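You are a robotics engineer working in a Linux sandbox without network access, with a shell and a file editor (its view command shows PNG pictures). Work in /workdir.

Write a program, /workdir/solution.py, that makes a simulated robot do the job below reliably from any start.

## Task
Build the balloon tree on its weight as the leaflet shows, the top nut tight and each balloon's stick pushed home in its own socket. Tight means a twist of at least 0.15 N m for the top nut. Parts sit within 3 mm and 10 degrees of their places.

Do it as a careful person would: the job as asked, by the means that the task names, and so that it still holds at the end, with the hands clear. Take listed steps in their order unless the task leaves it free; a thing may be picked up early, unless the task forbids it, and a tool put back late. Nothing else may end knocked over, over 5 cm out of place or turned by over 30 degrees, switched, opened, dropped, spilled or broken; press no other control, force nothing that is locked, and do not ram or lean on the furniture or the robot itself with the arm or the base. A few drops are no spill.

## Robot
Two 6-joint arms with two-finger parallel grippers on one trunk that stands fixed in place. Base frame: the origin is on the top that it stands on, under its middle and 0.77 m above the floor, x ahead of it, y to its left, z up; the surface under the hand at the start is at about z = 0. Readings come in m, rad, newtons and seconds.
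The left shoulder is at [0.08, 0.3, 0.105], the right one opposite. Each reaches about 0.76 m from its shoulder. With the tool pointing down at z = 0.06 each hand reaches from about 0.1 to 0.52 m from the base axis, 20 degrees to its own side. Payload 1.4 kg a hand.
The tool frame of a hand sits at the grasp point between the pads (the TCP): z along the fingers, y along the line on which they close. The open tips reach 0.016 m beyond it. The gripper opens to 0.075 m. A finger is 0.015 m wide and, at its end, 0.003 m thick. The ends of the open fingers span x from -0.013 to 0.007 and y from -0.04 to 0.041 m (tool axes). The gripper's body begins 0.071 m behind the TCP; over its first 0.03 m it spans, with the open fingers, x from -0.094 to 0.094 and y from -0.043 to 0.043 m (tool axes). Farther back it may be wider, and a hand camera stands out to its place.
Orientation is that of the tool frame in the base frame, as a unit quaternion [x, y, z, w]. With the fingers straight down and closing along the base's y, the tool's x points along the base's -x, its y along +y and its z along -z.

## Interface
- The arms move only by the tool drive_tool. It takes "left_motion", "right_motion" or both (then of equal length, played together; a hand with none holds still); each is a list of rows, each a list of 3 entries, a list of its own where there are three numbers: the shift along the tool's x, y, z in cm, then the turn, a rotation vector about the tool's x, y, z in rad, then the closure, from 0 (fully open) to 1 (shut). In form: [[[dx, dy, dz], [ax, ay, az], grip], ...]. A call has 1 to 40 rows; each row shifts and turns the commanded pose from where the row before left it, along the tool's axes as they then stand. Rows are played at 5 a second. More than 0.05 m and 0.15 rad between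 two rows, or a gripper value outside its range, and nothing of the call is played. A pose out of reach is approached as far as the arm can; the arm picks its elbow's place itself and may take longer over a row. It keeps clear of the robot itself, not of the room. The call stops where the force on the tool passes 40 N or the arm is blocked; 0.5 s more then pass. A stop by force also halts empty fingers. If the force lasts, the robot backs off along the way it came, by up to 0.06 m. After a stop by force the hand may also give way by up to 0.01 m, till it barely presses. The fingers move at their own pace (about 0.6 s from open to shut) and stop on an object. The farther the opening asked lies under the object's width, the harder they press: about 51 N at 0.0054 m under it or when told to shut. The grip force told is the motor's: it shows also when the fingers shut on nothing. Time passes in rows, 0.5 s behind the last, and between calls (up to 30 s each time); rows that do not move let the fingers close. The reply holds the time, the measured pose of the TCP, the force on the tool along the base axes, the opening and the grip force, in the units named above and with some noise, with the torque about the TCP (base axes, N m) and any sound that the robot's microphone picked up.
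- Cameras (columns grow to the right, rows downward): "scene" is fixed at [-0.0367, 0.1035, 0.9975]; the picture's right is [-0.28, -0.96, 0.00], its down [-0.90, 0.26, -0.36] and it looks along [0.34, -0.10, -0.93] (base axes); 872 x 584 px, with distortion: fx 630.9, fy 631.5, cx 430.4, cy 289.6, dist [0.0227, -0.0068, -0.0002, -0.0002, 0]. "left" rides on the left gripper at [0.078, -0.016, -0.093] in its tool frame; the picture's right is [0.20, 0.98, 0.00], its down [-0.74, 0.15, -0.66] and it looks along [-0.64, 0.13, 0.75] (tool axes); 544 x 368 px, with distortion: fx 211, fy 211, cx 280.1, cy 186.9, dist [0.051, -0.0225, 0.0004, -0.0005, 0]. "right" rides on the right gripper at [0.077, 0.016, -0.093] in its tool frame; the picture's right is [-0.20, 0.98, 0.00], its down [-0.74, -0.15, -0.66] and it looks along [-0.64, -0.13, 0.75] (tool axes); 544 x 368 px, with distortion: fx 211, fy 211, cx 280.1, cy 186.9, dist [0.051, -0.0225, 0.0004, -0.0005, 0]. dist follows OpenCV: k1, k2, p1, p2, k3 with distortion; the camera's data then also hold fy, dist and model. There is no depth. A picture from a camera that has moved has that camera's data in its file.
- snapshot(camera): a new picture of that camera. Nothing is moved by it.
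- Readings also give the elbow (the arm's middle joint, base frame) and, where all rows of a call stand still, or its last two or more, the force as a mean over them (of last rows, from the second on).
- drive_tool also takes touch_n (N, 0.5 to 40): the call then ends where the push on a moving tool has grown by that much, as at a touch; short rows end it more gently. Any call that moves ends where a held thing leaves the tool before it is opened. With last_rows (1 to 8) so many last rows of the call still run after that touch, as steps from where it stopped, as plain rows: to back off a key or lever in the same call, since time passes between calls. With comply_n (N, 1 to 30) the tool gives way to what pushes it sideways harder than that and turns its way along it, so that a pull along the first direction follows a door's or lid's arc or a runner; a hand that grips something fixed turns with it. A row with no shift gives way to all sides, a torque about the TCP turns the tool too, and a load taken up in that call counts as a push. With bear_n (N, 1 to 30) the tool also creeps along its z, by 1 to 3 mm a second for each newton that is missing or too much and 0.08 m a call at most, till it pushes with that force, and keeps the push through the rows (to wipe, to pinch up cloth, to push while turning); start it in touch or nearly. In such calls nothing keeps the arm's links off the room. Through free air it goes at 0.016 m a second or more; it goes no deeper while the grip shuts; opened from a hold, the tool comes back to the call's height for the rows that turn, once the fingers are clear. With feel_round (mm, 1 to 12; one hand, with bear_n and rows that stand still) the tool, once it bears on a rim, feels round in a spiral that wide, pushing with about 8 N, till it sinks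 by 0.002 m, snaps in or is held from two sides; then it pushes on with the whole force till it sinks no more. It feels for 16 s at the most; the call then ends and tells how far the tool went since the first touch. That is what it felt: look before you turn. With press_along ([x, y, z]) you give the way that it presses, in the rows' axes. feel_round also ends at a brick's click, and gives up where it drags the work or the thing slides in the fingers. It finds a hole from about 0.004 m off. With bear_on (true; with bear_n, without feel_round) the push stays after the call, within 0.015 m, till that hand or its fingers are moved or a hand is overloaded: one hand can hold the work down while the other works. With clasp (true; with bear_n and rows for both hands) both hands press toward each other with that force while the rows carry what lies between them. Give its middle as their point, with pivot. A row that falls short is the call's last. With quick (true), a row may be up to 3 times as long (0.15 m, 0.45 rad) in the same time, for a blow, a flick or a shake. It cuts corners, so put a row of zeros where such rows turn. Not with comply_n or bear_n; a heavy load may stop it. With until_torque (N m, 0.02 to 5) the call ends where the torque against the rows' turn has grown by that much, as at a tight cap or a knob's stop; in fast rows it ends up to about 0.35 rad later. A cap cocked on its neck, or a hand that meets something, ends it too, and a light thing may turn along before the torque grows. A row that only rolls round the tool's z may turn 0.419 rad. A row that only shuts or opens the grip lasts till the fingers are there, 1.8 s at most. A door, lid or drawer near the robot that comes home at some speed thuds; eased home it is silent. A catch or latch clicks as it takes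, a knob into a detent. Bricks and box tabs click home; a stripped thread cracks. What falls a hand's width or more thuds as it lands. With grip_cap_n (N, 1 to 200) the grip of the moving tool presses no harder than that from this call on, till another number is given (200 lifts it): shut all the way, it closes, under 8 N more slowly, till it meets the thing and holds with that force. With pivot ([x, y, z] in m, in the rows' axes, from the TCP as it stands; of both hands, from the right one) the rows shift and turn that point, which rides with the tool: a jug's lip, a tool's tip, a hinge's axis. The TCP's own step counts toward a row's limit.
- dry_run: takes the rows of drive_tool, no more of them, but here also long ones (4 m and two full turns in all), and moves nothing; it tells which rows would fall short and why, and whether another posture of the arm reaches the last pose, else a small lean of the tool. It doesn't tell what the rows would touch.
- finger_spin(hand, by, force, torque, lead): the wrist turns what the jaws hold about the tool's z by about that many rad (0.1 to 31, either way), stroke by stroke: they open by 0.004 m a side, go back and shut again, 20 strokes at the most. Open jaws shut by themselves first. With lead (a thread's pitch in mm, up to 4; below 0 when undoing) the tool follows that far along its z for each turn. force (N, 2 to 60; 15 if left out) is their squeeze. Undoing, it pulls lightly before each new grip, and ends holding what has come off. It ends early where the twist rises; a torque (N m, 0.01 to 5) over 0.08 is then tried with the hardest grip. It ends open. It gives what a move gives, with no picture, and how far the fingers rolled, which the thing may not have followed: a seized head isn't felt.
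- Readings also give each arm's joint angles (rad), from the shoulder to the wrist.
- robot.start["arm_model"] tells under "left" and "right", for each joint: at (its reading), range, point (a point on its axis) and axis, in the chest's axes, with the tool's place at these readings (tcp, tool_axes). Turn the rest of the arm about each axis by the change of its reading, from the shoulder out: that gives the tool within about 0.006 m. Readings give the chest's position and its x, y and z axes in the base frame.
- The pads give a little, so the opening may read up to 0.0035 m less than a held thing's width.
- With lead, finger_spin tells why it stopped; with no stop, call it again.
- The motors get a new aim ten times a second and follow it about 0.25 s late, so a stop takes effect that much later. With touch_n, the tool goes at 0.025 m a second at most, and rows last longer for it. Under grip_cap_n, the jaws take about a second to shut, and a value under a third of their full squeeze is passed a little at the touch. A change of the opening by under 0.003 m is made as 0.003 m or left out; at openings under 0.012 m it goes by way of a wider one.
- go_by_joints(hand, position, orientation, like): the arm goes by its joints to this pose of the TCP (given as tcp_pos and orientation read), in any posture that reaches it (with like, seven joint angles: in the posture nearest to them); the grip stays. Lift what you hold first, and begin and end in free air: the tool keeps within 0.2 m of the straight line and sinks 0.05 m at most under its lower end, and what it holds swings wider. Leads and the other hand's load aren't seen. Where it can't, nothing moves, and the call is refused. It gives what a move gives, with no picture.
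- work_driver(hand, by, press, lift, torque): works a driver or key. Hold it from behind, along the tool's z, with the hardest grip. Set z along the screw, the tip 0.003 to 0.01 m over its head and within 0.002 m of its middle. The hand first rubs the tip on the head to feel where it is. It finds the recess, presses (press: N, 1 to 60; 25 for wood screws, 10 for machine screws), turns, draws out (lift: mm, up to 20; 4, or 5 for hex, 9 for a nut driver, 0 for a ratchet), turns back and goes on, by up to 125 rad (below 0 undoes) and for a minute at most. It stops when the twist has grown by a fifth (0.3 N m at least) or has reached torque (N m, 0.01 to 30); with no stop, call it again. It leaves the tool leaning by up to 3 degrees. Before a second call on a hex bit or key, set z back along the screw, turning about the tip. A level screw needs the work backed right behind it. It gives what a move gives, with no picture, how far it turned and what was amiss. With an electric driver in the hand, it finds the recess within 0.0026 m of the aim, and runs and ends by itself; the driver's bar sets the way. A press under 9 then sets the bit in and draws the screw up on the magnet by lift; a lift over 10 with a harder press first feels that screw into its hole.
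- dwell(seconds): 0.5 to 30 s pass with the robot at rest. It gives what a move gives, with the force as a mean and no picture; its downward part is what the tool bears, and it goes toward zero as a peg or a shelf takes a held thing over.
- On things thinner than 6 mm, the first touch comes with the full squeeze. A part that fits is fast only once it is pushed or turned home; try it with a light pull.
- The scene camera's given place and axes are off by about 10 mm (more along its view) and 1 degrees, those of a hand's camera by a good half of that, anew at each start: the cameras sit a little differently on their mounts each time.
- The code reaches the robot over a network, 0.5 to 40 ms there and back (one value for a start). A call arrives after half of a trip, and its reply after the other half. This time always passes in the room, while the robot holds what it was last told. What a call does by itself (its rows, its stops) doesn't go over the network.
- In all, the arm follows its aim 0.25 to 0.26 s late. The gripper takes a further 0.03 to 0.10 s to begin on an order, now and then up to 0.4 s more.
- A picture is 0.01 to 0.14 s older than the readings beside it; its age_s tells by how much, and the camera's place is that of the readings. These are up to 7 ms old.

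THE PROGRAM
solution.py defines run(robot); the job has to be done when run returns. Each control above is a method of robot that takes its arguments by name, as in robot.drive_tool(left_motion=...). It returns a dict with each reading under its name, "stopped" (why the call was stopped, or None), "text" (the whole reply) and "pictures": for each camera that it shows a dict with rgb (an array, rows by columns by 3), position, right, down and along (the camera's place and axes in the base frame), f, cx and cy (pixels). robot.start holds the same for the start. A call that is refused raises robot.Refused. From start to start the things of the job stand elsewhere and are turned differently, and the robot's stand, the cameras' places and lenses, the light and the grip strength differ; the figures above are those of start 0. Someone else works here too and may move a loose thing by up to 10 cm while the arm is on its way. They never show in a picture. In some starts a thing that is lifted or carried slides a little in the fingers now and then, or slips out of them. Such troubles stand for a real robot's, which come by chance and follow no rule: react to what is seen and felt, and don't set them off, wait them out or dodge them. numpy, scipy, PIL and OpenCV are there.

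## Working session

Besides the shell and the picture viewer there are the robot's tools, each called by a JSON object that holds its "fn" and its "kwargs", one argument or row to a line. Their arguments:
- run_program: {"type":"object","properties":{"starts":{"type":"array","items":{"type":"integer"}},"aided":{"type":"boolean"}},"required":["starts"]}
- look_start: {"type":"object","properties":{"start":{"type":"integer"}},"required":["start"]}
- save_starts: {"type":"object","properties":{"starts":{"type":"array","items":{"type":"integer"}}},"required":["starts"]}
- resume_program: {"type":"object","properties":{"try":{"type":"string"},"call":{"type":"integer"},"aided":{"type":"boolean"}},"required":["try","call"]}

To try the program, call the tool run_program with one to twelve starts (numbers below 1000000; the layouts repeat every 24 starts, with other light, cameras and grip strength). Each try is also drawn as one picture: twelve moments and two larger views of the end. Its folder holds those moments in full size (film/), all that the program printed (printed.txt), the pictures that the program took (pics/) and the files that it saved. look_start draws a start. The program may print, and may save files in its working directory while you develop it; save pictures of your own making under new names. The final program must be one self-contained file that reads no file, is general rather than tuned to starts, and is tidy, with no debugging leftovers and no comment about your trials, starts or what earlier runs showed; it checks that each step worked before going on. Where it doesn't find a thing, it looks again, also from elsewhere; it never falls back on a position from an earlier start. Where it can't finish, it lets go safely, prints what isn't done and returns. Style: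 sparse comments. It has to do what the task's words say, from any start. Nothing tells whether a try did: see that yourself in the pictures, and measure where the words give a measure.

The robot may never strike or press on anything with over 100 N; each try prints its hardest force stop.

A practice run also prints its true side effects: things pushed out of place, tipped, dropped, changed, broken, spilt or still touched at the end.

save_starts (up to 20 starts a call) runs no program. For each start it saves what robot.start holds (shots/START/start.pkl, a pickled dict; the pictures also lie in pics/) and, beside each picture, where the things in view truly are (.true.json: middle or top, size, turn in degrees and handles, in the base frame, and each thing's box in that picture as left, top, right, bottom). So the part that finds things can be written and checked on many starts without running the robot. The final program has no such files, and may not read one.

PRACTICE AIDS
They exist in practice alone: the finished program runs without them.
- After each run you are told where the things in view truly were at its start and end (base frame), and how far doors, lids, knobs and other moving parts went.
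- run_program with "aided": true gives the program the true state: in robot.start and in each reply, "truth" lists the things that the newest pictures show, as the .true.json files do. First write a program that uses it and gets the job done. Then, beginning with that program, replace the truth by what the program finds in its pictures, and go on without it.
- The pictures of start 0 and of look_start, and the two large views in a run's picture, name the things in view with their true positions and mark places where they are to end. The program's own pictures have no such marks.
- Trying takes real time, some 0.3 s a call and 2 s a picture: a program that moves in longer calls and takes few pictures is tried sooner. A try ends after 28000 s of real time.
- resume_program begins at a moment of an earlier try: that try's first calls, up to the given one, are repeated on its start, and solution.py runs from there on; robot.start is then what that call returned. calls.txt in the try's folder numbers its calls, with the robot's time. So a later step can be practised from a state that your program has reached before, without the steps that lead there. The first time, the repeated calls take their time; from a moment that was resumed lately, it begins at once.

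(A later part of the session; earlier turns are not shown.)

```bash
cd /workdir; cat src/i_plan.py src/j_watch.py
```

```text
# ---------------------------------------------------------------- choosing grasps

def symmetries(kind, any_spin=False):
    n = 16 if any_spin else SHAPES[kind].fold or 24
    turns = pose(rz(np.arange(n) * 2 * PI / n))
    return np.concatenate([turns, turns @ pose(rx(PI))]) if kind == 'sleeve' else turns


class Grasp:
    """G is the tool's pose in the thing's frame; the pads meet the thing at the origin of its frame 'spot'."""

    def __init__(self, name, spot, width, merit, G, slack=0.016):
        self.name, self.spot, self.width, self.merit, self.G, self.slack = name, spot, width, merit, G, slack
        self.opening = width + slack

    def turned(self, S):
        return Grasp(self.name, S @ self.spot, self.width, self.merit, S @ self.G, self.slack)

    def widened(self, more):
        return Grasp(self.name, self.spot, self.width, self.merit, self.G, self.slack + more)


def pinches(name, width, merit, heights, azimuths=(0,), depths=(0.002, 0.009), at=np.eye(4)):
    """Grasps across the z axis of a frame, from all sides."""
    return [Grasp(name, spot, width, merit - 12 * depth, spot @ pose(ry(PI + pitch)) @ pose(None, [0.002, 0, -depth]))
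            for z in heights for azimuth in azimuths for spot in [at @ pose(rz(azimuth), [0, 0, z])]
            for pitch in np.arange(-15, 15) * PI / 15 for depth in depths]


def grasps(kind):
    shape = SHAPES[kind]
    if hasattr(shape, 'grasps'):
        return shape.grasps
    if kind in BALLOONS:
        found = [grasp.widened(0.006) for grasp in pinches('body', 0.032, 0.3, [BELLY[kind] - 0.002], depths=(0.003,))]
        found += pinches('stick', 0.006, 0, (0.032, 0.041), np.arange(8) * PI / 8, (0.005, 0.0115))
        found += pinches('stick', 0.006, -0.2, (0.012, 0.022), np.arange(-1, 2) * PI / 12, (0.0115,))
    elif kind in SOCKETS:
        found = pinches('socket', 0.0142, 0, [-0.0075], np.arange(4) * PI / 2, (0.004, 0.009), SOCKETS[kind][0])
        found += pinches('body', 0.028, 0.2, [0.01]) if kind == 'hub2' else []
        found += pinches('faces', HUB, -0.2, [0], (0, PI), (0.005, 0.01), pose(rx(PI / 2), [0, 0, HUB / 2]))
    elif kind == 'bow':
        found = pinches('dome', 0.039, 0, [0.008], np.arange(4) * PI / 8, (0.004, 0.01))
        found += pinches('peg', 0.006, -0.2, [-0.0075], np.arange(4) * PI / 8, (0.0105,))
    elif kind == 'weight':
        found = pinches('rod', 0.0098, 0, (0.07, 0.085, 0.1), np.arange(4) * PI / 2, (-0.003,))
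    else:
        width, length, off = (0.022, SLEEVE, 0.004) if kind == 'sleeve' else (0.0254, NUT, 0.009)
        found = pinches('body', width, 0, [0]) + pinches('body', width, -12 * off, (-off, off))
        found += [g for g in pinches('faces', length, -0.4, [0], (0, PI), (0.008,), pose(rx(PI / 2))) if g.G[1, 2] > 0.99]
    G, B = np.array([g.G for g in found]), np.array([tool_beads('left', g.width) for g in found])
    fits = clearance_of(apply(G, B[..., :3]), B[..., 3], [(shape, np.eye(4))], False) > -0.0015
    shape.grasps = [grasp for grasp, ok in zip(found, fits) if ok and open_round(shape, grasp.G, grasp.opening)]
    return shape.grasps


def open_round(shape, G, opening):
    """Whether the open hand gets to this pose in the shape's frame without touching it."""
    B, way = tool_beads('left', opening), np.array([backed(G, back) for back in (0, 0.012, 0.03)])
    return clearance_of(apply(way, B[:, :3]), B[:, 3], [(shape, np.eye(4))], False).min() > 0.002


def backed(T, distance):
    return T @ pose(None, [0, 0, -distance])


def raised(T, distance):
    return T @ pose(None, [0, 0, distance])


def ease_of(room, stages, leeway=0.0):
    """How comfortable runs of tool poses are, or -1; each stage is (poses, opening, clearance needed)."""
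    solved = [room.solve(Ts) for Ts, _, _ in stages]
    margin = np.min([m for _, m in solved], 0) - 0.1 + 20 * leeway
    steady = np.max([np.abs(q - solved[0][0]).max(-1) for q, _ in solved], 0) < 1.1
    spare = np.where((margin > 0) & steady, 0.008, -1)
    for (q, _), (_, gap, need) in zip(solved, stages):
        i = np.flatnonzero(spare > 0)
        spare[i] = np.minimum(spare[i], room.clearance(q[i], tool_beads(room.hand, gap)) - need + leeway)
    return np.where(spare > 0, np.sqrt(np.clip(margin, 0, 0.3)) + 4 * np.sqrt(np.abs(spare)), -1)


def rated(room, poses, candidates, stages, leeway=0.0, skew=0.0):
    """For each grasp that works at one of the thing's poses, turned by skew about the pads: (ease, the best such pose)."""
    out = {}
    for width in {grasp.width for grasp in candidates}:
        group = [grasp for grasp in candidates if grasp.width == width]
        pads = (poses[:, None] @ np.array([grasp.spot for grasp in group]))[..., :3, 3]
        T = pose(rz(skew), pads - pads @ rz(skew).T) @ poses[:, None]
        G = np.tile([grasp.G for grasp in group], (len(poses), 1, 1))
        ease = ease_of(room, stages(T.reshape(-1, 4, 4), G, group[0]), leeway).reshape(len(poses), -1)
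        out.update({g: (e.max() + g.merit, T[e.argmax(), k]) for k, (g, e) in enumerate(zip(group, ease.T)) if e.max() >= 0})
    return out


APPROACH, LIFT, HOVER = 0.045, 0.035, 0.012


def taking(T, G, grasp, graze=0.0):
    """The stages of picking a thing up; the fingertips may graze what it lies on."""
    tools = T @ G
    return [(shifted(tools, graze * EZ), grasp.opening, 0.0015), (backed(tools, APPROACH / 2), grasp.opening, 0.004),
            (backed(tools, APPROACH), grasp.opening, 0.006), (shifted(tools, LIFT * EZ), grasp.width, 0.003)]


def hand_room(hand, pairs):
    """For pairs of grasps, the first by this hand: how near the hands get while either comes or goes."""
    room = np.ones(len(pairs))
    for mover, order in ((hand, 1), (OTHER[hand], -1)):
        for widths in {(a.width, b.width) for a, b in pairs}:
            i = [k for k, (a, b) in enumerate(pairs) if (a.width, b.width) == widths and room[k] > 0]
            if i:
                moving, still = zip(*(pairs[k][::order] for k in i))
                T = inv(np.array([g.G for g in still])) @ np.array([g.G for g in moving])
                bodies = hand_bodies(np.eye(4), still[0].width)
                for gap, back in ((moving[0].width, 0), *((moving[0].opening, back) for back in (0, 0.012, 0.03))):
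                    B = tool_beads(mover, gap)
                    room[i] = np.minimum(room[i], clearance_of(apply(backed(T, back), B[:, :3]), B[:, 3], bodies, False))
    return room


class Place:
    """Where a part belongs in the weight's frame, and how far above that (along its z) it starts to go in."""

    def __init__(self, step, name, kind, T, depth, host=None, rest=0.0):
        self.step, self.name, self.kind, self.T, self.depth, self.host, self.rest = step, name, kind, T, depth, host, rest
        self.body = SHAPES[kind], T

    def putting(self, T, G, grasp):
        tools, free = raised(T, self.rest) @ G, grasp.width + 0.008
        return [(tools, free, 0.002), (raised(T, (self.rest + self.depth) / 2) @ G, grasp.width, 0.003),
                (raised(T, self.depth + HOVER) @ G, grasp.width, 0.006), (backed(tools, 0.03), free, 0.003)]

    def access(self, filled, n=70):
        """Some ways for a hand to put the part here when those places are filled: (grasp, pose) pairs."""
        bodies, found = [(SHAPES['weight'], np.eye(4))] + [place.body for place in filled], []
        pairs = [(grasp, self.T @ S) for grasp in grasps(self.kind) for S in symmetries(self.kind)]
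        for width in {grasp.width for grasp in grasps(self.kind)}:
            group = [pair for pair in pairs if pair[0].width == width]
            group = [group[k] for k in RNG.permutation(len(group))[:900]]
            T, G, fit = np.array([T for _, T in group]), np.array([g.G for g, _ in group]), np.arange(len(group))
            for tools, gap, need in self.putting(T, G, group[0][0]):
                B = tool_beads('left', gap)
                fit = fit[clearance_of(apply(tools[fit], B[:, :3]), B[:, 3], bodies) > need] if len(fit) else fit
            found += [group[k] for k in fit[:n]]
        return found


def leaflet_steps():
    """The places in the order of the leaflet; the weight's front is its -y side."""
    low, high, plug = DECK + SLEEVE, DECK + 2 * SLEEVE + HUB, 0.018

    def on_rod(step, name, kind, bottom, rest=0.0):
        T = pose(None, [0, 0, bottom - SHAPES[kind].corners[:, 2].min()])
        return Place(step, name, kind, T, ROD_TOP - bottom, rest=rest)

    def balloon(step, name, kind, host, k):
        mouth = host.T @ SOCKETS[host.kind][k]
        return Place(step, name, kind, raised(pose(swing(EZ, mouth[:3, 2]), mouth[:3, 3]), -plug), plug, host)

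    four, two = on_rod(3, 'four-socket hub', 'hub4', low), on_rod(5, 'two-socket hub', 'hub2', high)
    return [on_rod(2, 'lower sleeve', 'sleeve', DECK), Place(2, 'bow', 'bow', pose(None, BOW_HOLE), PEG), four,
            on_rod(4, 'upper sleeve', 'sleeve', low + HUB), two, on_rod(6, 'top nut', 'nut', high + HUB, 0.0072),
            Place(7, 'star', 'star', pose(None, [0, 0, high + HUB + NUT - plug]), plug),
            balloon(7, 'right purple heart', 'purple', two, 0), balloon(7, 'left purple heart', 'purple', two, 1),
            balloon(8, 'right teal balloon', 'teal', four, 0), balloon(8, 'left teal balloon', 'teal', four, 1),
            balloon(8, 'left pink heart', 'pink', four, 2), balloon(8, 'right pink heart', 'pink', four, 3)]


PLACES = leaflet_steps()
TOP_NUT = PLACES[5]


# ---------------------------------------------------------------- keeping track of things

SURVEY = np.array([[0.32, -0.25, 1.96, 1.33, 0.91, 1.94], [-0.84, -0.1, 1.82, 1.28, 0.76, 1.89], [0.39, -0.32, 1.73, 1.45, 1.61, 0.79],
                   [0.6, -0.02, 1.57, 1.16, 2.18, 1.93], [1.29, -0.39, 1.76, 1.45, 1.79, 0.88], HOME, [0.04, -0.53, 1.87, 1.32, 1.49, -1.4],
                   [0.65, -0.17, 1.85, 1.37, 2.21, -1.9], [1.26, -0.53, 2.15, 1.32, 2.35, -1.4], [-0.74, -0.21, 1.62, 1.43, 1.5, -1.79]])
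WEIGHT_ROOM = limb(drum(0.1, 0, 0.1, 0.13, 8))
ON_ROD = ('sleeve', 'hub4', 'hub2')
STAR = np.vstack([np.zeros(3), np.eye(3), -np.eye(3)])


def attitudes_of_tool(hand, toward, n):
    """Random turns of the tool, of the kind that the arm can take up near a point."""
    q = RNG.uniform([-0.6, 0, 0, 1.1, 0.35, -1.9], [0.6, 0, 0, 3.3, 2.8, 1.9], (n, 6))
    q[:, 0] += heading(apply(mirrored(hand, pose(None, -BASE)), toward) * [1, -1 if hand == 'left' else 1, 1])
    return fk(hand, q)[:, :3, :3]


def sharpness(eye, point, axis):
    """How well a picture from the eye pins the point down in each direction; a stick along the axis shows little along itself."""
    v = unit(point - eye)
    along = axis - (v @ axis)[..., None] * v
    blind = 0.95 * v[..., None] * v[..., None, :] + 0.75 * along[..., None] * along[..., None, :]
    return (np.eye(3) - blind) / np.maximum(norm(point - eye), 0.11)[..., None, None] ** 2


def seen_share(eye, point, bodies, size):
    P = point + 0.4 * size * STAR + size * unit(eye - point)
    hidden = np.zeros(len(P), bool)
    for shape, T in bodies:
        hidden |= shape.hides((eye - T[:3, 3]) @ T[:3, :3], (P - T[:3, 3]) @ T[:3, :3])
    return 1 - hidden.mean()


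class Watcher(Rig):
    """Finds the things, and checks on them."""

    def sweep(self, hand, postures):
        aims = [self.arms[hand].aim]
        for q in postures:
            aims += eased(hand, aims[-1], q)
        if self.play(hand, aims[1:] + aims[-1:])['stopped']:
            raise Setback('the %s arm was held up' % hand)

    def survey(self):
        for hand in HANDS:
            self.sweep(hand, [HOME, PARK])
        scene = self.snap('scene')
        for _ in range(3):
            shots = [scene]
            for hand in HANDS:
                for q in SURVEY:
                    self.sweep(hand, [q])
                    shots.append(self.snap(hand))
                self.sweep(hand, [PARK])
            scene = self.snap('scene')
            if not changed(shots[0], scene):
                break
        self.gains = read_table(self.world, shots)
        self.block, self.board, self.weight, self.leaflet = self.world.things
        for thing in self.world.things:
            thing.sure = True
        self.gather(shots)

    def parts(self, kinds=NEEDED):
        return [thing for thing in self.world.things if thing.kind in kinds]

    def tree(self):
        return [thing for thing in self.world.things if self.weight in (thing, thing.parent)]

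    def missing(self):
        return {kind: n - len(self.parts([kind])) for kind, n in NEEDED.items() if len(self.parts([kind])) < n}

    def gather(self, shots, wanted=None, **region):
        """Add those of the missing parts to the world that the shots show."""
        known, found = self.bodies(HANDS), []
        for kind, _, T, sigma in find_parts(wanted or self.missing(), shots, known, known[:2], **region):
            found.append(self.world.add(kind, T, np.zeros(6)))
            self.world.reset(found[-1], None, T, doubt(kind, T, sigma / 2))
            found[-1].sure = kind in BALLOONS and T[2, 2] > 0.95
        return found

    def lose(self, thing):
        self.world.things.remove(thing)

    def look(self, cameras, things=()):
        return self.heed(self.study([self.snap(camera) for camera in cameras], things))

    def heed(self, lost):
        for thing in lost:
            thing.sure = False
        if self.weight in lost:
            raise Setback('the weight is not where it was')
        return lost

    def study(self, shots, things):
        """Refine the estimate; gives the things that the shots don't show where they should be."""
        things = list(dict.fromkeys([*things, self.block, self.board, *self.tree()]))
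        memo, lost = self.world.memo(), []
        while True:
            things = [thing for thing in things if thing not in lost and thing.parent not in lost]
            edges = self.world.absorb(shots, things)
            for thing in things:
                own = [e for (_, key), e in edges.items() if key is thing]
                thing.seen, thing.agreement = sum(e.count for e in own), agreement(own)
            amiss = [t for t in things if t.seen > 25 and t.agreement < 0.2 * t.seen / (t.seen + 20)
                     and not (t.parent is self.weight and t.kind in ON_ROD)]
            if not amiss:
                return lost
            lost += amiss
            self.world.recall(memo)

    def eye(self, hand):
        return (self.tool(hand) @ self.world.mount[hand])[:3, 3]

    def vantage(self, hand, point, eyes=(), keep_off=(), facing=None, axis=np.zeros(3)):
        """A posture from which the hand's camera adds most to what the eyes see of the point, or None."""
        n, mount, here = 4000, self.world.mount[hand], self.posture(hand)
        room, bodies = self.room(hand, gap=NARROW), self.bodies((hand,))
        room.bodies += keep_off
        known = sum(sharpness(eye, point, axis) for eye in eyes) + np.eye(3)
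        size = 0.013 if axis.any() else 0.022

        def best(q):
            C = room.tool(q) @ mount
            x, y, z = apply(inv(C), point[None])[:, 0].T
            ok = (np.abs(x) < 0.75 * z) & (-y > 0.1 * z) & (-y < 0.6 * z) & (z > 0.1) & (room.margin(q) > 0.15) & (q[:, 0] < 1.9)
            ok[ok] = room.clearance(q[ok]) > 0.018
            q, places = q[ok], C[ok, :3, 3]
            blur = np.sum(np.linalg.inv(known + sharpness(places, point, axis)) * (np.eye(3) - 0.9 * np.outer(axis, axis)), (1, 2))
            cost = np.log(blur) + np.minimum(norm(q - here), 0.1) + 0.06 * norm(q - here)
            targets = np.broadcast_to(point, places.shape)
            if facing is not None:
                along = unit(places - point) @ facing
                cost = cost - 3 * np.log(np.minimum(np.abs(along) / norm(facing), 0.8) + 0.05)
                targets = point + np.sign(along)[:, None] * facing
            return q[sorted(np.argsort(cost)[:50], key=lambda i: cost[i] - 3 * seen_share(places[i], targets[i], bodies, size))[:6]]

        ray = unit(np.c_[RNG.uniform(-0.7, 0.7, n), RNG.uniform(-0.55, -0.15, n), np.ones(n)])
        spot = apply(mount, ray * RNG.uniform(0.13, 0.38, (n, 1)))
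        R = attitudes_of_tool(hand, point, n)
        q, margin = room.solve(pose(R, point - (R @ spot[..., None])[..., 0]))
        q = best(np.vstack([here, q[margin > 0.15]]))
        for spread in (0.15, 0.07):
            q = best(np.vstack([q, np.repeat(q, 60, 0) + RNG.normal(size=(60 * len(q), 6)) * spread * [0.5, 1, 1, 1, 1, 2]]))
        return q[0] if len(q) else None

    def observe(self, hand, point, *arguments, **options):
        """Bring the hand's camera to a vantage, if there is one that it can get to."""
        for _ in range(2):
            q = self.vantage(hand, point, *arguments, **options)
            if q is not None:
                if self.arms[hand].gap > NARROW + 0.004:
                    self.set_gap(hand, NARROW)
                route = self.way_to(hand, q, (0.02, 0.014))
                if route:
                    self.travel(hand, q, route)
                    return True
        return False

    def close_up(self, point, shots, facing=None):
        """One more shot of a point, by the nearer hand if it can."""
        for hand in HANDS[::1 if point[1] > 0 else -1]:
            if not self.held(hand) and self.observe(hand, point, [shot.C[:3, 3] for shot in shots], facing=facing):
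                return [self.snap(hand)]
        return []

    def examine(self, thing):
        """Look at a loose part from close by, and fit it afresh."""
        point, shots = apply(thing.T, heart_of(thing.kind)), []
        for _ in range(2):
            shots += self.close_up(point, shots)
        self.study(shots, [])
        self.lose(thing)
        found = self.gather(shots + [self.snap('scene')], {thing.kind: 1}, low=point[:2] - 0.12, high=point[:2] + 0.12)
        if not found:
            raise Setback('the %s is not where it was' % thing.kind)
        thing = found[0]
        self.study(shots, found)
        for _ in range(4 if thing.kind == 'nut' else 0):
            vote = socket_side(thing.T, shots, self.bodies((*HANDS, thing)))
            if vote < 0:
                self.world.reset(thing, None, thing.T @ pose(rx(PI)), self.world.cov[thing.at, thing.at].diagonal() * np.eye(6))
            if abs(vote) > 0.25:
                break
            shots = self.close_up(thing.T[:3, 3], shots, thing.T[:3, 2] * NUT / 2) + shots
            self.study(shots[:1], found)
        thing.sure = True

    def tour(self):
        """Shots of the whole table, taken with heed to what stands on it."""
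        shots = []
        for hand in HANDS:
            self.travel(hand, PARK)
        for hand in HANDS:
            for q in SURVEY:
                if self.room(hand).clearance(q)[0] > 0.03:
                    self.travel(hand, q)
                    shots.append(self.snap(hand))
            self.travel(hand, PARK)
        return shots + [self.snap('scene')]

    def locate(self, base):
        """Make sure of where the weight or a board stands; tells whether it has moved."""
        before = base.T
        riders = [t for t in self.parts() if t.parent is None and floor_height(apply(t.T, heart_of(t.kind)), [(base.shape, before)]) > 0]
        for attempt in range(3):
            shots = self.tour() if attempt == 2 else [self.snap(camera) for camera in ('scene', *HANDS)]
            if base in self.study(shots, []) or base.seen < 40:
                near = np.linspace(-0.12, 0.12, 9)
                T = find_standing(base.kind, shots, before[0, 3] + near, before[1, 3] + near, heading(before[:3, 0]) + 5 * near)[0]
                self.world.reset(base, None, T, np.diag(np.square([0.008, 0.008, 0, 0, 0, 0.06])))
                if base in self.study(shots, []) or base.agreement < 0.3:
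                    base.T = before
                    self.unknown = [(WEIGHT_ROOM, before)] * (base is self.weight)
                    for hand in HANDS:
                        self.travel(hand, PARK)
                    continue
            self.unknown, base.sure = [], True
            moved = differ(base.kind, before, base.T, 0.006, 0.05)
            for thing in riders if moved else []:
                T = base.T @ inv(before) @ thing.T
                self.world.reset(thing, None, T, doubt(thing.kind, T, SEATED / 2))
            return moved
        raise Setback('the %s cannot be found' % base.kind)

    def take_stock(self):
        """Check on all loose parts, and look for the missing ones."""
        shots = self.tour()
        for thing in self.study(shots, [thing for thing in self.parts() if thing.parent is None]):
            if thing.kind in NEEDED and thing.parent is None:
                self.lose(thing)
        self.gather(shots)
```

```bash
cd /workdir; cat src/k_job.py src/l_plan.py
```

```text
# ---------------------------------------------------------------- handling things

TIP = np.array([0.001, 0, 0.016])
GRIPPED = np.array([0.0015, 0.0005, 0.0015, 0.03, 0.07, 0.04])
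SLIDE = np.array([0.001, 0.0003, 0.001, 0.015, 0.04, 0.02])
NUDGED = np.diag(np.square([0.001, 0.001, 0, 0, 0, 0.012]))


def in_hand_doubt(T, sigma):
    """Covariance of a held thing's pose, from spreads along the tool's axes about the TCP."""
    A = adjoint(inv(T))
    return A @ np.diag(np.square(sigma)) @ A.T


def midway_poses(hand, n=7000):
    """Poses that the tool can take up between the arms."""
    spots = RNG.uniform([0.2, -0.32, 0.08], [0.48, 0.32, 0.34], (n, 3))
    tools = pose(attitudes_of_tool(hand, spots.mean(0), n), spots)
    q, within = ik(hand, tools)
    return tools[within & (posture_margin(q) > 0.15)]


MIDWAY = {hand: midway_poses(hand) for hand in HANDS}


class Handler(Watcher):
    """Takes things, carries them and lets them go."""

    def take_options(self, hand, thing, leeway, extra=()):
        """Rated grasps, each with the pose to take the thing at. A balloon may be taken askew: the closing fingers turn it."""
        room, at, found = self.room(hand, (OTHER[hand], thing), laden=False), self.where(thing), {}
        room.bodies += extra
        for skew in (0, 0.2, -0.2, 0.4, -0.4)[:5 if thing.kind in BALLOONS else 1]:
            candidates = grasps(thing.kind) if skew or not leeway else [grasp.widened(-4 * leeway) for grasp in grasps(thing.kind)]
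            options = rated(room, at @ symmetries(thing.kind), candidates, partial(taking, graze=2 * leeway), leeway, skew)
            for grasp, (ease, T) in options.items():
                if ease - abs(skew) > found.get(grasp, [-9])[0] and (not skew or open_round(thing.shape, inv(at) @ T @ grasp.G, grasp.opening)):
                    found[grasp] = ease - abs(skew), T
        return found

    def reach(self, hand, T):
        self.travel(hand, self.room(hand).solve(T)[0])

    def grip(self, hand, thing, grasp, S, cameras, squeeze=200):
        """From in front of the thing: look, go in and shut the fingers. S is the symmetry under which the grasp is meant."""
        for back in (APPROACH / 2, 0):
            if thing in self.look(cameras, [thing]):
                raise Setback('the %s is not where it was' % thing.kind)
            self.glide(hand, backed(self.where(thing) @ S @ grasp.G, back))
        self.servo(hand, self.where(thing) @ S @ grasp.G, within=0.0012, lever=0.035, tries=2)
        meant = max(symmetries(thing.kind), key=lambda X: np.sum(X * S))
        skew = norm(rlog(meant[:3, :3].T @ S[:3, :3]))
        if not -0.0045 < self.set_gap(hand, 0, grip_cap_n=squeeze) - grasp.width < 0.004 + 0.015 * skew:
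            thing.sure = False
            self.set_gap(hand, grasp.opening, grip_cap_n=200)
            self.retreat(hand, APPROACH / 2)
            raise Setback('the fingers did not shut on the %s' % thing.kind)
        T = inv(self.tool(hand)) @ self.where(thing)
        spot = T @ meant @ grasp.spot
        axis = spot[:3, 2] * [1, 0, 1]
        side = np.sign(spot[1, 1]) * EY if thing.shape.fold and grasp.name in ('body', 'rod', 'faces') else spot[:3, 1]
        T = pose(frame(axis, np.cross(side, axis)), spot[:3, 3] * [1, 0, 1]) @ inv(spot) @ T
        if thing.kind == 'sleeve' and T[2, 2] > 0:
            T = T @ pose(rx(PI))
        self.world.reset(thing, hand, T, in_hand_doubt(T, GRIPPED) + np.diag([0, 0, 0, 0, 0, (0.6 * skew) ** 2]))

    def take(self, hand, thing, grasp, T, squeeze=200):
        S = inv(self.where(thing)) @ T
        self.make_room(hand, [tool for tool, _, _ in taking(T, grasp.G, grasp)])
        if self.room(hand, gap=grasp.opening).clearance(self.posture(hand))[0] < 0.005:
            self.travel(hand, PARK)
        self.set_gap(hand, grasp.opening)
        self.reach(hand, backed(T @ grasp.G, APPROACH))
        self.grip(hand, thing, grasp, S, [hand], squeeze)

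    def fetch(self, hand, thing, grasp, T):
        """Pick a part up. A peg is drawn from its hole with a light grip: cocked, it would take the board along."""
        foot = apply(T, [0, 0, thing.shape.corners[:, 2].min()])
        slab = next((slab for slab in (self.block, self.board) if floor_height(foot, [(slab.shape, slab.T)]) > 0), None)
        stuck_in = slab and foot[2] < slab.shape.corners[:, 2].max() - 0.008 and T[2, 2] > 0.95
        self.take(hand, thing, grasp, T, 6 if stuck_in else 200)
        start = self.tool(hand)
        self.glide(hand, shifted(start, LIFT * EZ), 0.005)
        short = LIFT - (self.tool(hand) - start)[2, 3]
        self.set_gap(hand, 0, grip_cap_n=200)
        if slab:
            self.world.loosen(slab, NUDGED)
        try:
            self.check_load(hand, [hand])
        finally:
            if stuck_in and self.arms[hand].gap > 0.002 and (short > 0.008 or slab.seen > 10 and slab.agreement < 0.08):
                self.glide(hand, start, 0.004)
                self.release(hand, grasp.opening)
                self.retreat(hand)
                self.world.loosen(slab, 9 * NUDGED)
                thing.sure = slab.sure = False
                raise Setback('the %s is jammed in the %s' % (thing.kind, slab.kind))

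    def check_load(self, hand, cameras, shots=()):
        """See how the thing lies in the fingers now."""
        thing = self.held(hand)
        if self.arms[hand].gap > 0.002:
            shots, before, fits = [*shots, *map(self.snap, cameras)], self.world.memo(), []
            for scale in (1, 5):
                self.world.recall(before)
                self.world.loosen(thing, in_hand_doubt(thing.T, scale * SLIDE))
                lost = self.study(shots, [thing])
                fits.append((thing.agreement - 0.01 * scale, lost, self.world.memo()))
                if thing.agreement > 0.35 or thing.seen < 25:
                    break
            _, lost, memo = max(fits, key=lambda fit: fit[0])
            self.world.recall(memo)
            if thing not in self.heed(lost):
                return
        thing.sure = False
        raise Setback('the %s is not in the fingers as it was' % thing.kind)

    def release(self, hand, gap, parent=None):
        self.play(hand, [self.arms[hand].q])
        self.world.attach(self.held(hand), parent, self.stances())
        self.set_gap(hand, gap)

    def retreat(self, hand, distance=APPROACH):
        room, T = self.room(hand), self.tool(hand)
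        ends = [backed(T, distance * share) for share in (1, 0.66, 0.4)]
        self.glide(hand, next((end for end in ends if room.solve(end)[1] > 0.02), ends[-1]))

    def relax(self, hand):
        """Take the commanded pose back to where the arm stands."""
        arm = self.arms[hand]
        q, T = arm.q, fk(hand, arm.q)
        self.call('go_by_joints', hand=hand, position=T[:3, 3].tolist(),
                  orientation=Rotation.from_matrix(T[:3, :3]).as_quat().tolist(), like=np.insert(q, 2, 0).tolist())
        arm.aim = q

    def holding(self, hand):
        """The grasp that the hand truly has."""
        return Grasp('held', np.eye(4), round(self.arms[hand].gap + 0.001, 4), 0, inv(self.held(hand).T))

    def matches(self, thing, giver, firsts, seconds):
        """Yields pairs of rated grasps, the first by the giver, that fit on the thing together, with poses in which both arms reach."""
        turns, room = symmetries(thing.kind), self.room(OTHER[giver])
        pairs = [(a, b, S) for a in firsts for b in seconds for S in turns[::max(len(turns) // 8, 1)]]
        worth = np.array([firsts[a] + seconds[b] for a, b, _ in pairs])
        some = np.argsort(-worth - 1.5 * RNG.random(len(pairs)))[:1000]
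        pairs = [(a, b.turned(S)) for a, b, S in (pairs[k] for k in some)]
        apart = hand_room(giver, pairs)
        for k in np.argsort(-worth[some] - 30 * np.minimum(apart, 0.012) - 0.2 * RNG.random(len(some))):
            if apart[k] > 0.004:
                T = MIDWAY[giver] @ inv(pairs[k][0].G)
                T = T[room.solve(T @ pairs[k][1].G)[1] > 0.15]
                if len(T):
                    yield *pairs[k], T

    def meeting(self, thing, giver, first, second, T):
        """The best of these poses of the thing for passing it from the giver's grasp to the other hand's, or None."""
        holds = {giver: first, OTHER[giver]: second}
        rooms = {hand: self.room(hand, (*HANDS, thing), g.opening, False) for hand, g in holds.items()}
        T, B = T[:250], shape_beads(thing.shape)
        ease = np.min([ease_of(rooms[hand], [(backed(T @ g.G, back), g.opening, 0.015) for back in (0, APPROACH)])
                       for hand, g in holds.items()], 0)
        ease[clearance_of(apply(T, B[:, :3]), B[:, 3], rooms[giver].bodies) < 0.025] = -1
        order = np.flatnonzero(ease > 0)
        for k in order[np.argsort(apply(T[order], heart_of(thing.kind)[None])[:, 0, 2] - ease[order])][:12]:
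            at, off = ({hand: rooms[hand].solve(backed(T[k] @ g.G, back))[0] for hand, g in holds.items()} for back in (0, APPROACH))
            if min(rooms[hand].apart(mine[hand], rooms[OTHER[hand]], theirs[OTHER[hand]])
                   for hand in HANDS for mine, theirs in ((at, at), (at, off), (off, at))) > 0.03:
                return T[k]
        return None

    def hand_over(self, giver, grasp, T):
        thing, taker, opening = self.held(giver), OTHER[giver], self.holding(giver).opening
        self.make_room(giver, [T @ inv(thing.T)])
        self.reach(giver, T @ inv(thing.T))
        self.check_load(giver, [giver])
        self.set_gap(taker, grasp.opening)
        self.reach(taker, backed(self.where(thing) @ grasp.G, APPROACH))
        self.check_load(giver, HANDS)
        self.grip(taker, thing, grasp, np.eye(4), HANDS)
        self.set_gap(giver, opening)
        self.retreat(giver)
        self.check_load(taker, HANDS)

    def set_down(self, hand, keep_off=()):
        """Lay what the hand holds on a free part of the table, as low as it goes."""
        thing, n = self.held(hand), 3000
        room = self.room(hand, (OTHER[hand],))
        spots = RNG.uniform([0.12, 0, 0], [0.48, 0.52, 0], (n, 3)) * [1, 1 if hand == 'left' else -1, 1]
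        tools = pose(attitudes_of_tool(hand, [0.35, 0.3 if hand == 'left' else -0.3, 0], n), spots)
        B = np.vstack([room.beads, tool_beads(hand, self.holding(hand).opening)])
        tools[:, 2, 3] = 0.002 - (apply(tools, B[:, :3])[..., 2] - B[:, 3]).min(1)
        tools = tools[np.all([room.solve(T)[1] > 0.1 for T in (tools, shifted(tools, LIFT * EZ), backed(tools, APPROACH))], 0)]
        heights = apply(tools @ thing.T, heart_of(thing.kind)[None])[:, 0, 2]
        for T in tools[np.argsort(heights)]:
            P = apply(T @ thing.T, shape_beads(thing.shape)[:, :3])
            if (clearance_of(P, 0, room.bodies + list(keep_off), False) > 0.035
                    and room.clearance(room.solve(shifted(T, 0.02 * EZ))[0])[0] > 0.02):
                self.make_room(hand, [T])
                self.reach(hand, shifted(T, LIFT * EZ))
                self.glide(hand, T, 0.004)
                self.release(hand, self.holding(hand).opening)
                self.retreat(hand)
                thing.sure = False
                return
        raise Setback('there is no room to lay the %s down' % thing.kind)

    def brace_poses(self, hand, point, keep_off):
        """Poses, in the weight's frame, in which the shut fingertips stand on its deck; best first."""
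        n, W = 12000, self.weight.T
        R = attitudes_of_tool(hand, W[:3, 3], n)
        R = R[R[:, 2, 2] < -0.5]
        spots = apply(W, np.c_[RNG.uniform(-1, 1, (len(R), 2)) * [0.056, 0.061], np.full(len(R), DECK)])
        tools = pose(R, spots - R @ TIP)[norm(spots - W[:3, 3]) > 0.055]
        room = self.room(hand, (OTHER[hand],), gap=0)
        room.bodies += keep_off
        ease = ease_of(room, [(shifted(tools, 0.012 * EZ), 0, 0.006), (shifted(backed(tools, 0.03), 0.012 * EZ), 0, 0.01)])
        x, y, z = apply(inv(tools @ self.world.mount[hand]), point[None])[:, 0].T
        worth = ease + 0.1 * ((np.abs(x) < z) & (y > -0.75 * z) & (y < 0.2 * z)) - 0.4 * tools[:, 2, 2]
        order = np.flatnonzero(ease > 0)
        return inv(W) @ tools[order[np.argsort(-worth[order])]]

    def brace(self, hand, G, force):
        """Hold the weight down with the fingertips."""
        self.set_gap(hand, 0.003)
        self.reach(hand, shifted(backed(self.weight.T @ G, 0.03), 0.012 * EZ))
        self.look([hand])
        self.glide(hand, shifted(self.weight.T @ G, 0.012 * EZ))
        self.glide(hand, self.weight.T @ G, 0.003)
        self.lean(hand, -force * EZ)

    def lean(self, hand, force):
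        """Build up a force at the tool, from where it stands."""
        arm = self.arms[hand]
        effort = force @ jacobian(hand, self.posture(hand))[:3]
        goal = arm.q + effort * (1 / STIFFNESS + np.r_[0, FLEX])
        return self.play(hand, np.linspace(arm.aim, goal, 2 + int(np.abs(goal - arm.aim).max() / 0.03))[1:])


# ---------------------------------------------------------------- deciding what to do next

NUT_GRIP = 0.145
EFFORTS = (False, 0, 14), (False, 0.001, 40), (True, 0, 14), (True, 0.002, 40)


def eases(options):
    return {grasp: ease for grasp, (ease, _) in options.items()}


def over_nut(hand, W, rolls, tilt=0.0):
    """Tool poses that hold the nut from above, rolled clockwise by these angles."""
    spot = apply(W, [[0, 0, NUT_GRIP]])
    outward = heading(spot - BASE * [1, -1 if hand == 'left' else 1, 1])
    return pose(rz(outward) @ ry(PI - tilt) @ rz(rolls), spot)


def footprint_room(Ws, bodies):
    edge = np.linspace(-1, 1, 9)
    P = np.vstack([brick(0.065 * xs, 0.07 * ys, (0.008, 0.03)) for xs, ys in ((edge, edge[::8]), (edge[::8], edge), (edge[2::4], edge[2::4]))])
    return clearance_of(apply(Ws, P), 0, bodies, False)


def tree_bodies(W, filled):
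    return [(SHAPES['weight'], W)] + [(shape, W @ T) for shape, T in (place.body for place in filled)]


class Planner(Handler):

    def __init__(self, robot):
        super().__init__(robot)
        self.placed, self.crowding, self.proven = {}, {}, {}
        self.any_spin, self.leeway, self.tries = EFFORTS[0]

    def open_places(self):
        """The places of the first step of the leaflet that isn't done."""
        rest = [place for place in PLACES if place not in self.placed]
        return [place for place in rest if place.step == rest[0].step]

    def site(self, place):
        """Where a place truly is."""
        if place.host in self.placed:
            return self.where(self.placed[place.host]) @ inv(place.host.T) @ place.T
        return self.weight.T @ place.T

    def put_options(self, hand, place, candidates, but=(), leeway=0.0, filled=()):
        room = self.room(hand, (OTHER[hand], *but), laden=False)
        room.bodies += [(SHAPES[other.kind], self.site(other)) for other in filled]
        poses = self.site(place) @ symmetries(place.kind, self.any_spin and place.kind in SUNK)
        leeway += self.leeway
        if place.kind in BALLOONS:
            others = [(t.shape, self.where(t)) for t in self.parts(BALLOONS) if t not in but and t.parent not in HANDS] + FIXTURES
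            P = shape_beads(SHAPES[place.kind])[:, :3]
            poses = poses[np.all([clearance_of(apply(raised(poses, up), P), 0, others) > need - leeway
                                  for up, need in ((0, 0.001), (place.depth + HOVER, 0.006))], 0)]
        return rated(room, poses, candidates, place.putting, leeway) if len(poses) and candidates else {}

    def passing(self, thing, giver, firsts, lasts, tries):
        """A handover from one of the giver's rated grasps to one of the other hand's: (first, second, pose), or None."""
        for first, second, Ts in islice(self.matches(thing, giver, firsts, lasts), tries):
            T = self.meeting(thing, giver, first, second, Ts)
            if T is not None:
                return first, second, T
        return None

    def passing_back(self, thing, giver, firsts, lasts, tries):
        """The first of two handovers that lead to another of the giver's own grasps."""
        between = {**{grasp: grasp.merit for grasp in grasps(thing.kind)}, **self.proven.get(thing.kind, {})}
        for first, second, Ts in islice(self.matches(thing, giver, firsts, between), 4 * tries):
            if self.passing(thing, OTHER[giver], {second: 0}, lasts, 2):
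                T = self.meeting(thing, giver, first, second, Ts)
                if T is not None:
                    self.proven.setdefault(thing.kind, {})[second] = 1
                    return first, second, T
        return None

    def way(self, place, thing, starts, hops, ends):
        """How to get to the place from one of each hand's rated grasps by so many handovers: (worth, hand, grasp, handover)."""
        if hops == 0:
            leeway = 0.003 if thing.parent else 0
            return [(starts[hand][grasp] + ease, hand, grasp, None) for hand in starts
                    for grasp, ease in eases(self.put_options(hand, place, list(starts[hand]), (thing,), leeway)).items()]
        if hops == 1:
            ends[place, thing] = {hand: eases(self.put_options(hand, place, grasps(thing.kind), (thing,))) for hand in HANDS}
        found = {}
        for hand in starts:
            lasts = ends[place, thing][OTHER[hand] if hops == 1 else hand]
            found[hand] = lasts and (self.passing if hops == 1 else self.passing_back)(thing, hand, starts[hand], lasts, self.tries)
        return [(starts[hand][plan[0]], hand, plan[0], plan[1:]) for hand, plan in found.items() if plan]

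    def by_urgency(self, places):
        """The places in groups; those that their neighbours would close in come first."""
        if len(places) < 2 or places[0].kind not in BALLOONS:
            return [places]
        key = tuple(places)
        if key not in self.crowding:
            loose = [thing for thing in self.parts({place.kind for place in places}) if thing.parent is not self.weight]
            self.crowding = {key: {place: sum(max(ease - grasp.merit, 0) for hand in HANDS for grasp, ease in eases(self.put_options(
                hand, place, grasps(place.kind), loose, filled=[other for other in places if other is not place])).items())
                for place in places}}
        room = self.crowding[key]
        return [[place] for place in sorted(places, key=room.get) if room[place] < 2.5] + [[place for place in places if room[place] >= 2.5]]

    def choose(self, places, things, efforts):
        """The next thing to move: (place, thing, hand, grasp, pose to take it at, handover), or None."""
        self.any_spin, self.leeway, self.tries = EFFORTS[0]
        groups = self.by_urgency(places)
        for self.any_spin, self.leeway, self.tries in efforts:
            options = {thing: {thing.parent: {self.holding(thing.parent): (0, None)}} if thing.parent else
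                       {hand: self.take_options(hand, thing, self.leeway) for hand in HANDS} for thing in things}
            starts = {thing: {hand: eases(own) for hand, own in options[thing].items() if own} for thing in things}
            for group in groups:
                ends = {}
                for hops in range(3):
                    plans = [(*plan, place, thing) for place in group for thing in things if thing.kind == place.kind and starts[thing]
                             for plan in self.way(place, thing, starts[thing], hops, ends)]
                    if plans:
                        _, hand, grasp, handover, place, thing = max(plans, key=lambda plan: plan[0])
                        return place, thing, hand, grasp, options[thing][hand][grasp][1], handover
        return None

    def in_the_way(self, places, things):
        """A loose part that keeps the hands from the things, and how to take it: (part, hand, grasp, pose), or None."""
        middles = np.array([apply(self.where(thing), thing.shape.middle) for thing in things])
        near = sorted((t for t in self.parts() if t.parent is None and t not in things),
                      key=lambda t: norm(apply(t.T, t.shape.middle) - middles).min())[:5]
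        for self.ignored in [[t] for t in near] + [near[:n] for n in range(2, len(near) + 1)]:
            helps, parts, self.ignored = self.choose(places, things, EFFORTS[1:2]), self.ignored, []
            found = helps and self.any_take(parts[::-1], 0.001)
            if found:
                return found
        return None

    def any_take(self, parts, leeway):
        """The first of the parts that a hand can take, and how, or None."""
        for part in parts:
            options = [(ease - abs(grasp.G[2, 2]), hand, grasp, T) for hand in HANDS
                       for grasp, (ease, T) in self.take_options(hand, part, leeway).items()]
            if options:
                return part, *max(options, key=lambda option: option[0])[1:]
        return None

    def putting_ease(self, place, filled, pairs, W):
        """How well a hand gets to the place, by one of these ways, if the weight stands at W."""
        gone = self.parts({other.kind for other in PLACES if other.step <= place.step})
        bodies, found = tree_bodies(W, filled) + self.bodies((*HANDS, *self.tree(), *gone)), [0, 0]
        for width in {grasp.width for grasp, _ in pairs}:
            group = [pair for pair in pairs if pair[0].width == width]
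            stages = place.putting(W @ np.array([T for _, T in group]), np.array([grasp.G for grasp, _ in group]), group[0][0])
            for hand in HANDS:
                found += list(ease_of(Room(hand, self.world, bodies, WIDE), stages))
        return np.mean(sorted(found)[-2:])

    def taking_ease(self, thing, W):
        """How well a hand gets to a loose part when its turn comes, if the weight stands at W."""
        step = max(place.step for place in PLACES if place.kind == thing.kind)
        tree = tree_bodies(W, [place for place in PLACES if place.step < step + (thing.kind in BALLOONS)])
        self.ignored = self.tree() + self.parts()
        options = [ease for hand in HANDS for ease in eases(self.take_options(hand, thing, 0.001, tree)).values()]
        self.ignored = []
        return min(len(options), 8) / 8

    def best_stand(self):
        """Where the weight should stand so that the arms reach all places, and all loose parts."""
        W = self.weight.T
        grid = brick(np.arange(0.18, 0.33, 0.02), np.arange(-0.1, 0.11, 0.02), np.arange(24) * PI / 12)
        around = self.bodies((*HANDS, *self.tree()))
        Ws = pose(rz(grid[:, 2]), grid * [1, 1, 0])
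        Ws = np.concatenate([[W], Ws[footprint_room(Ws, around + FIXTURES) > 0.012]])
        rooms = {hand: Room(hand, self.world, [], WIDE) for hand in HANDS}
        nut = np.max([rooms[hand].solve(over_nut(hand, Ws, np.array([-1.5, 0, 1.5])))[1].min(1) for hand in HANDS], 0)
        turn = np.abs(wrap(heading(Ws[:, :3, 0]) - heading(W[:3, 0])))
        worth = 4 * np.minimum(nut - 0.06, 0) - 0.06 * turn - 0.2 * norm(Ws[:, :3, 3] - W[:3, 3])
        near = [t for t in self.parts() if t.parent is None and t.T[2, 2] < 0.95 and abs(t.T[1, 3]) < 0.25]
        rough, cases = worth.copy(), []
        for thing in near:
            rough -= 4 * np.maximum(0.2 - norm(Ws[:, :2, 3] - thing.T[:2, 3]), 0)
        for k, place in enumerate(PLACES[::-1]):
            earlier = [other for other in PLACES if other.step < place.step]
            mates = [other for other in PLACES if other.step == place.step and other is not place]
            variants = ((earlier + mates, 0), (earlier, 0.5))[:1 + (place.step > 6)]
            cases.append([(place, filled, place.access(filled), toll) for filled, toll in variants])
            alive, gain = np.argsort(-rough)[:max(900 >> k // 2, 120)], -1
            for _, _, pairs, toll in filter(lambda case: case[2], cases[-1]):
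                tools = np.array([[raised(T, up) @ grasp.G for up in (0, place.depth + HOVER)] for grasp, T in pairs])
                margins = np.hstack([room.solve(Ws[alive, None, None] @ tools)[1].min(2) for room in rooms.values()])
                gain = np.maximum(gain, np.clip(np.sort(margins, 1)[:, -4:].mean(1) - 0.1, -0.2, 0.2) * (1 - toll) - 0.05 * toll)
            rough[np.setdiff1d(np.arange(len(Ws)), alive)] = -99
            rough[alive] += gain + 3 * np.minimum(gain - 0.05, 0)
        best = []
        for k in [0, *np.argsort(-rough)[:120]]:
            room = footprint_room(np.array([blend(W, Ws[k], s) for s in np.linspace(0, 1, 12)]), around)
            fresh = all(differ('weight', Ws[k], Ws[other], 0.025, 0.3) for _, other, _ in best)
            if len(best) < 12 and fresh and room.min() > min(room[0] - 0.002, 0.008):
                each = [max(self.putting_ease(*case[:3], Ws[k]) * (1 - case[3]) for case in variants) for variants in cases]
                takes = sum(0.5 * np.sqrt(self.taking_ease(thing, Ws[k])) for thing in near)
                best.append((worth[k] + min(each) + np.mean(each) + takes + 0.05 * (k == 0), k, each))
        self.debug = best, Ws, nut
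        return Ws[max(best)[1]]
```

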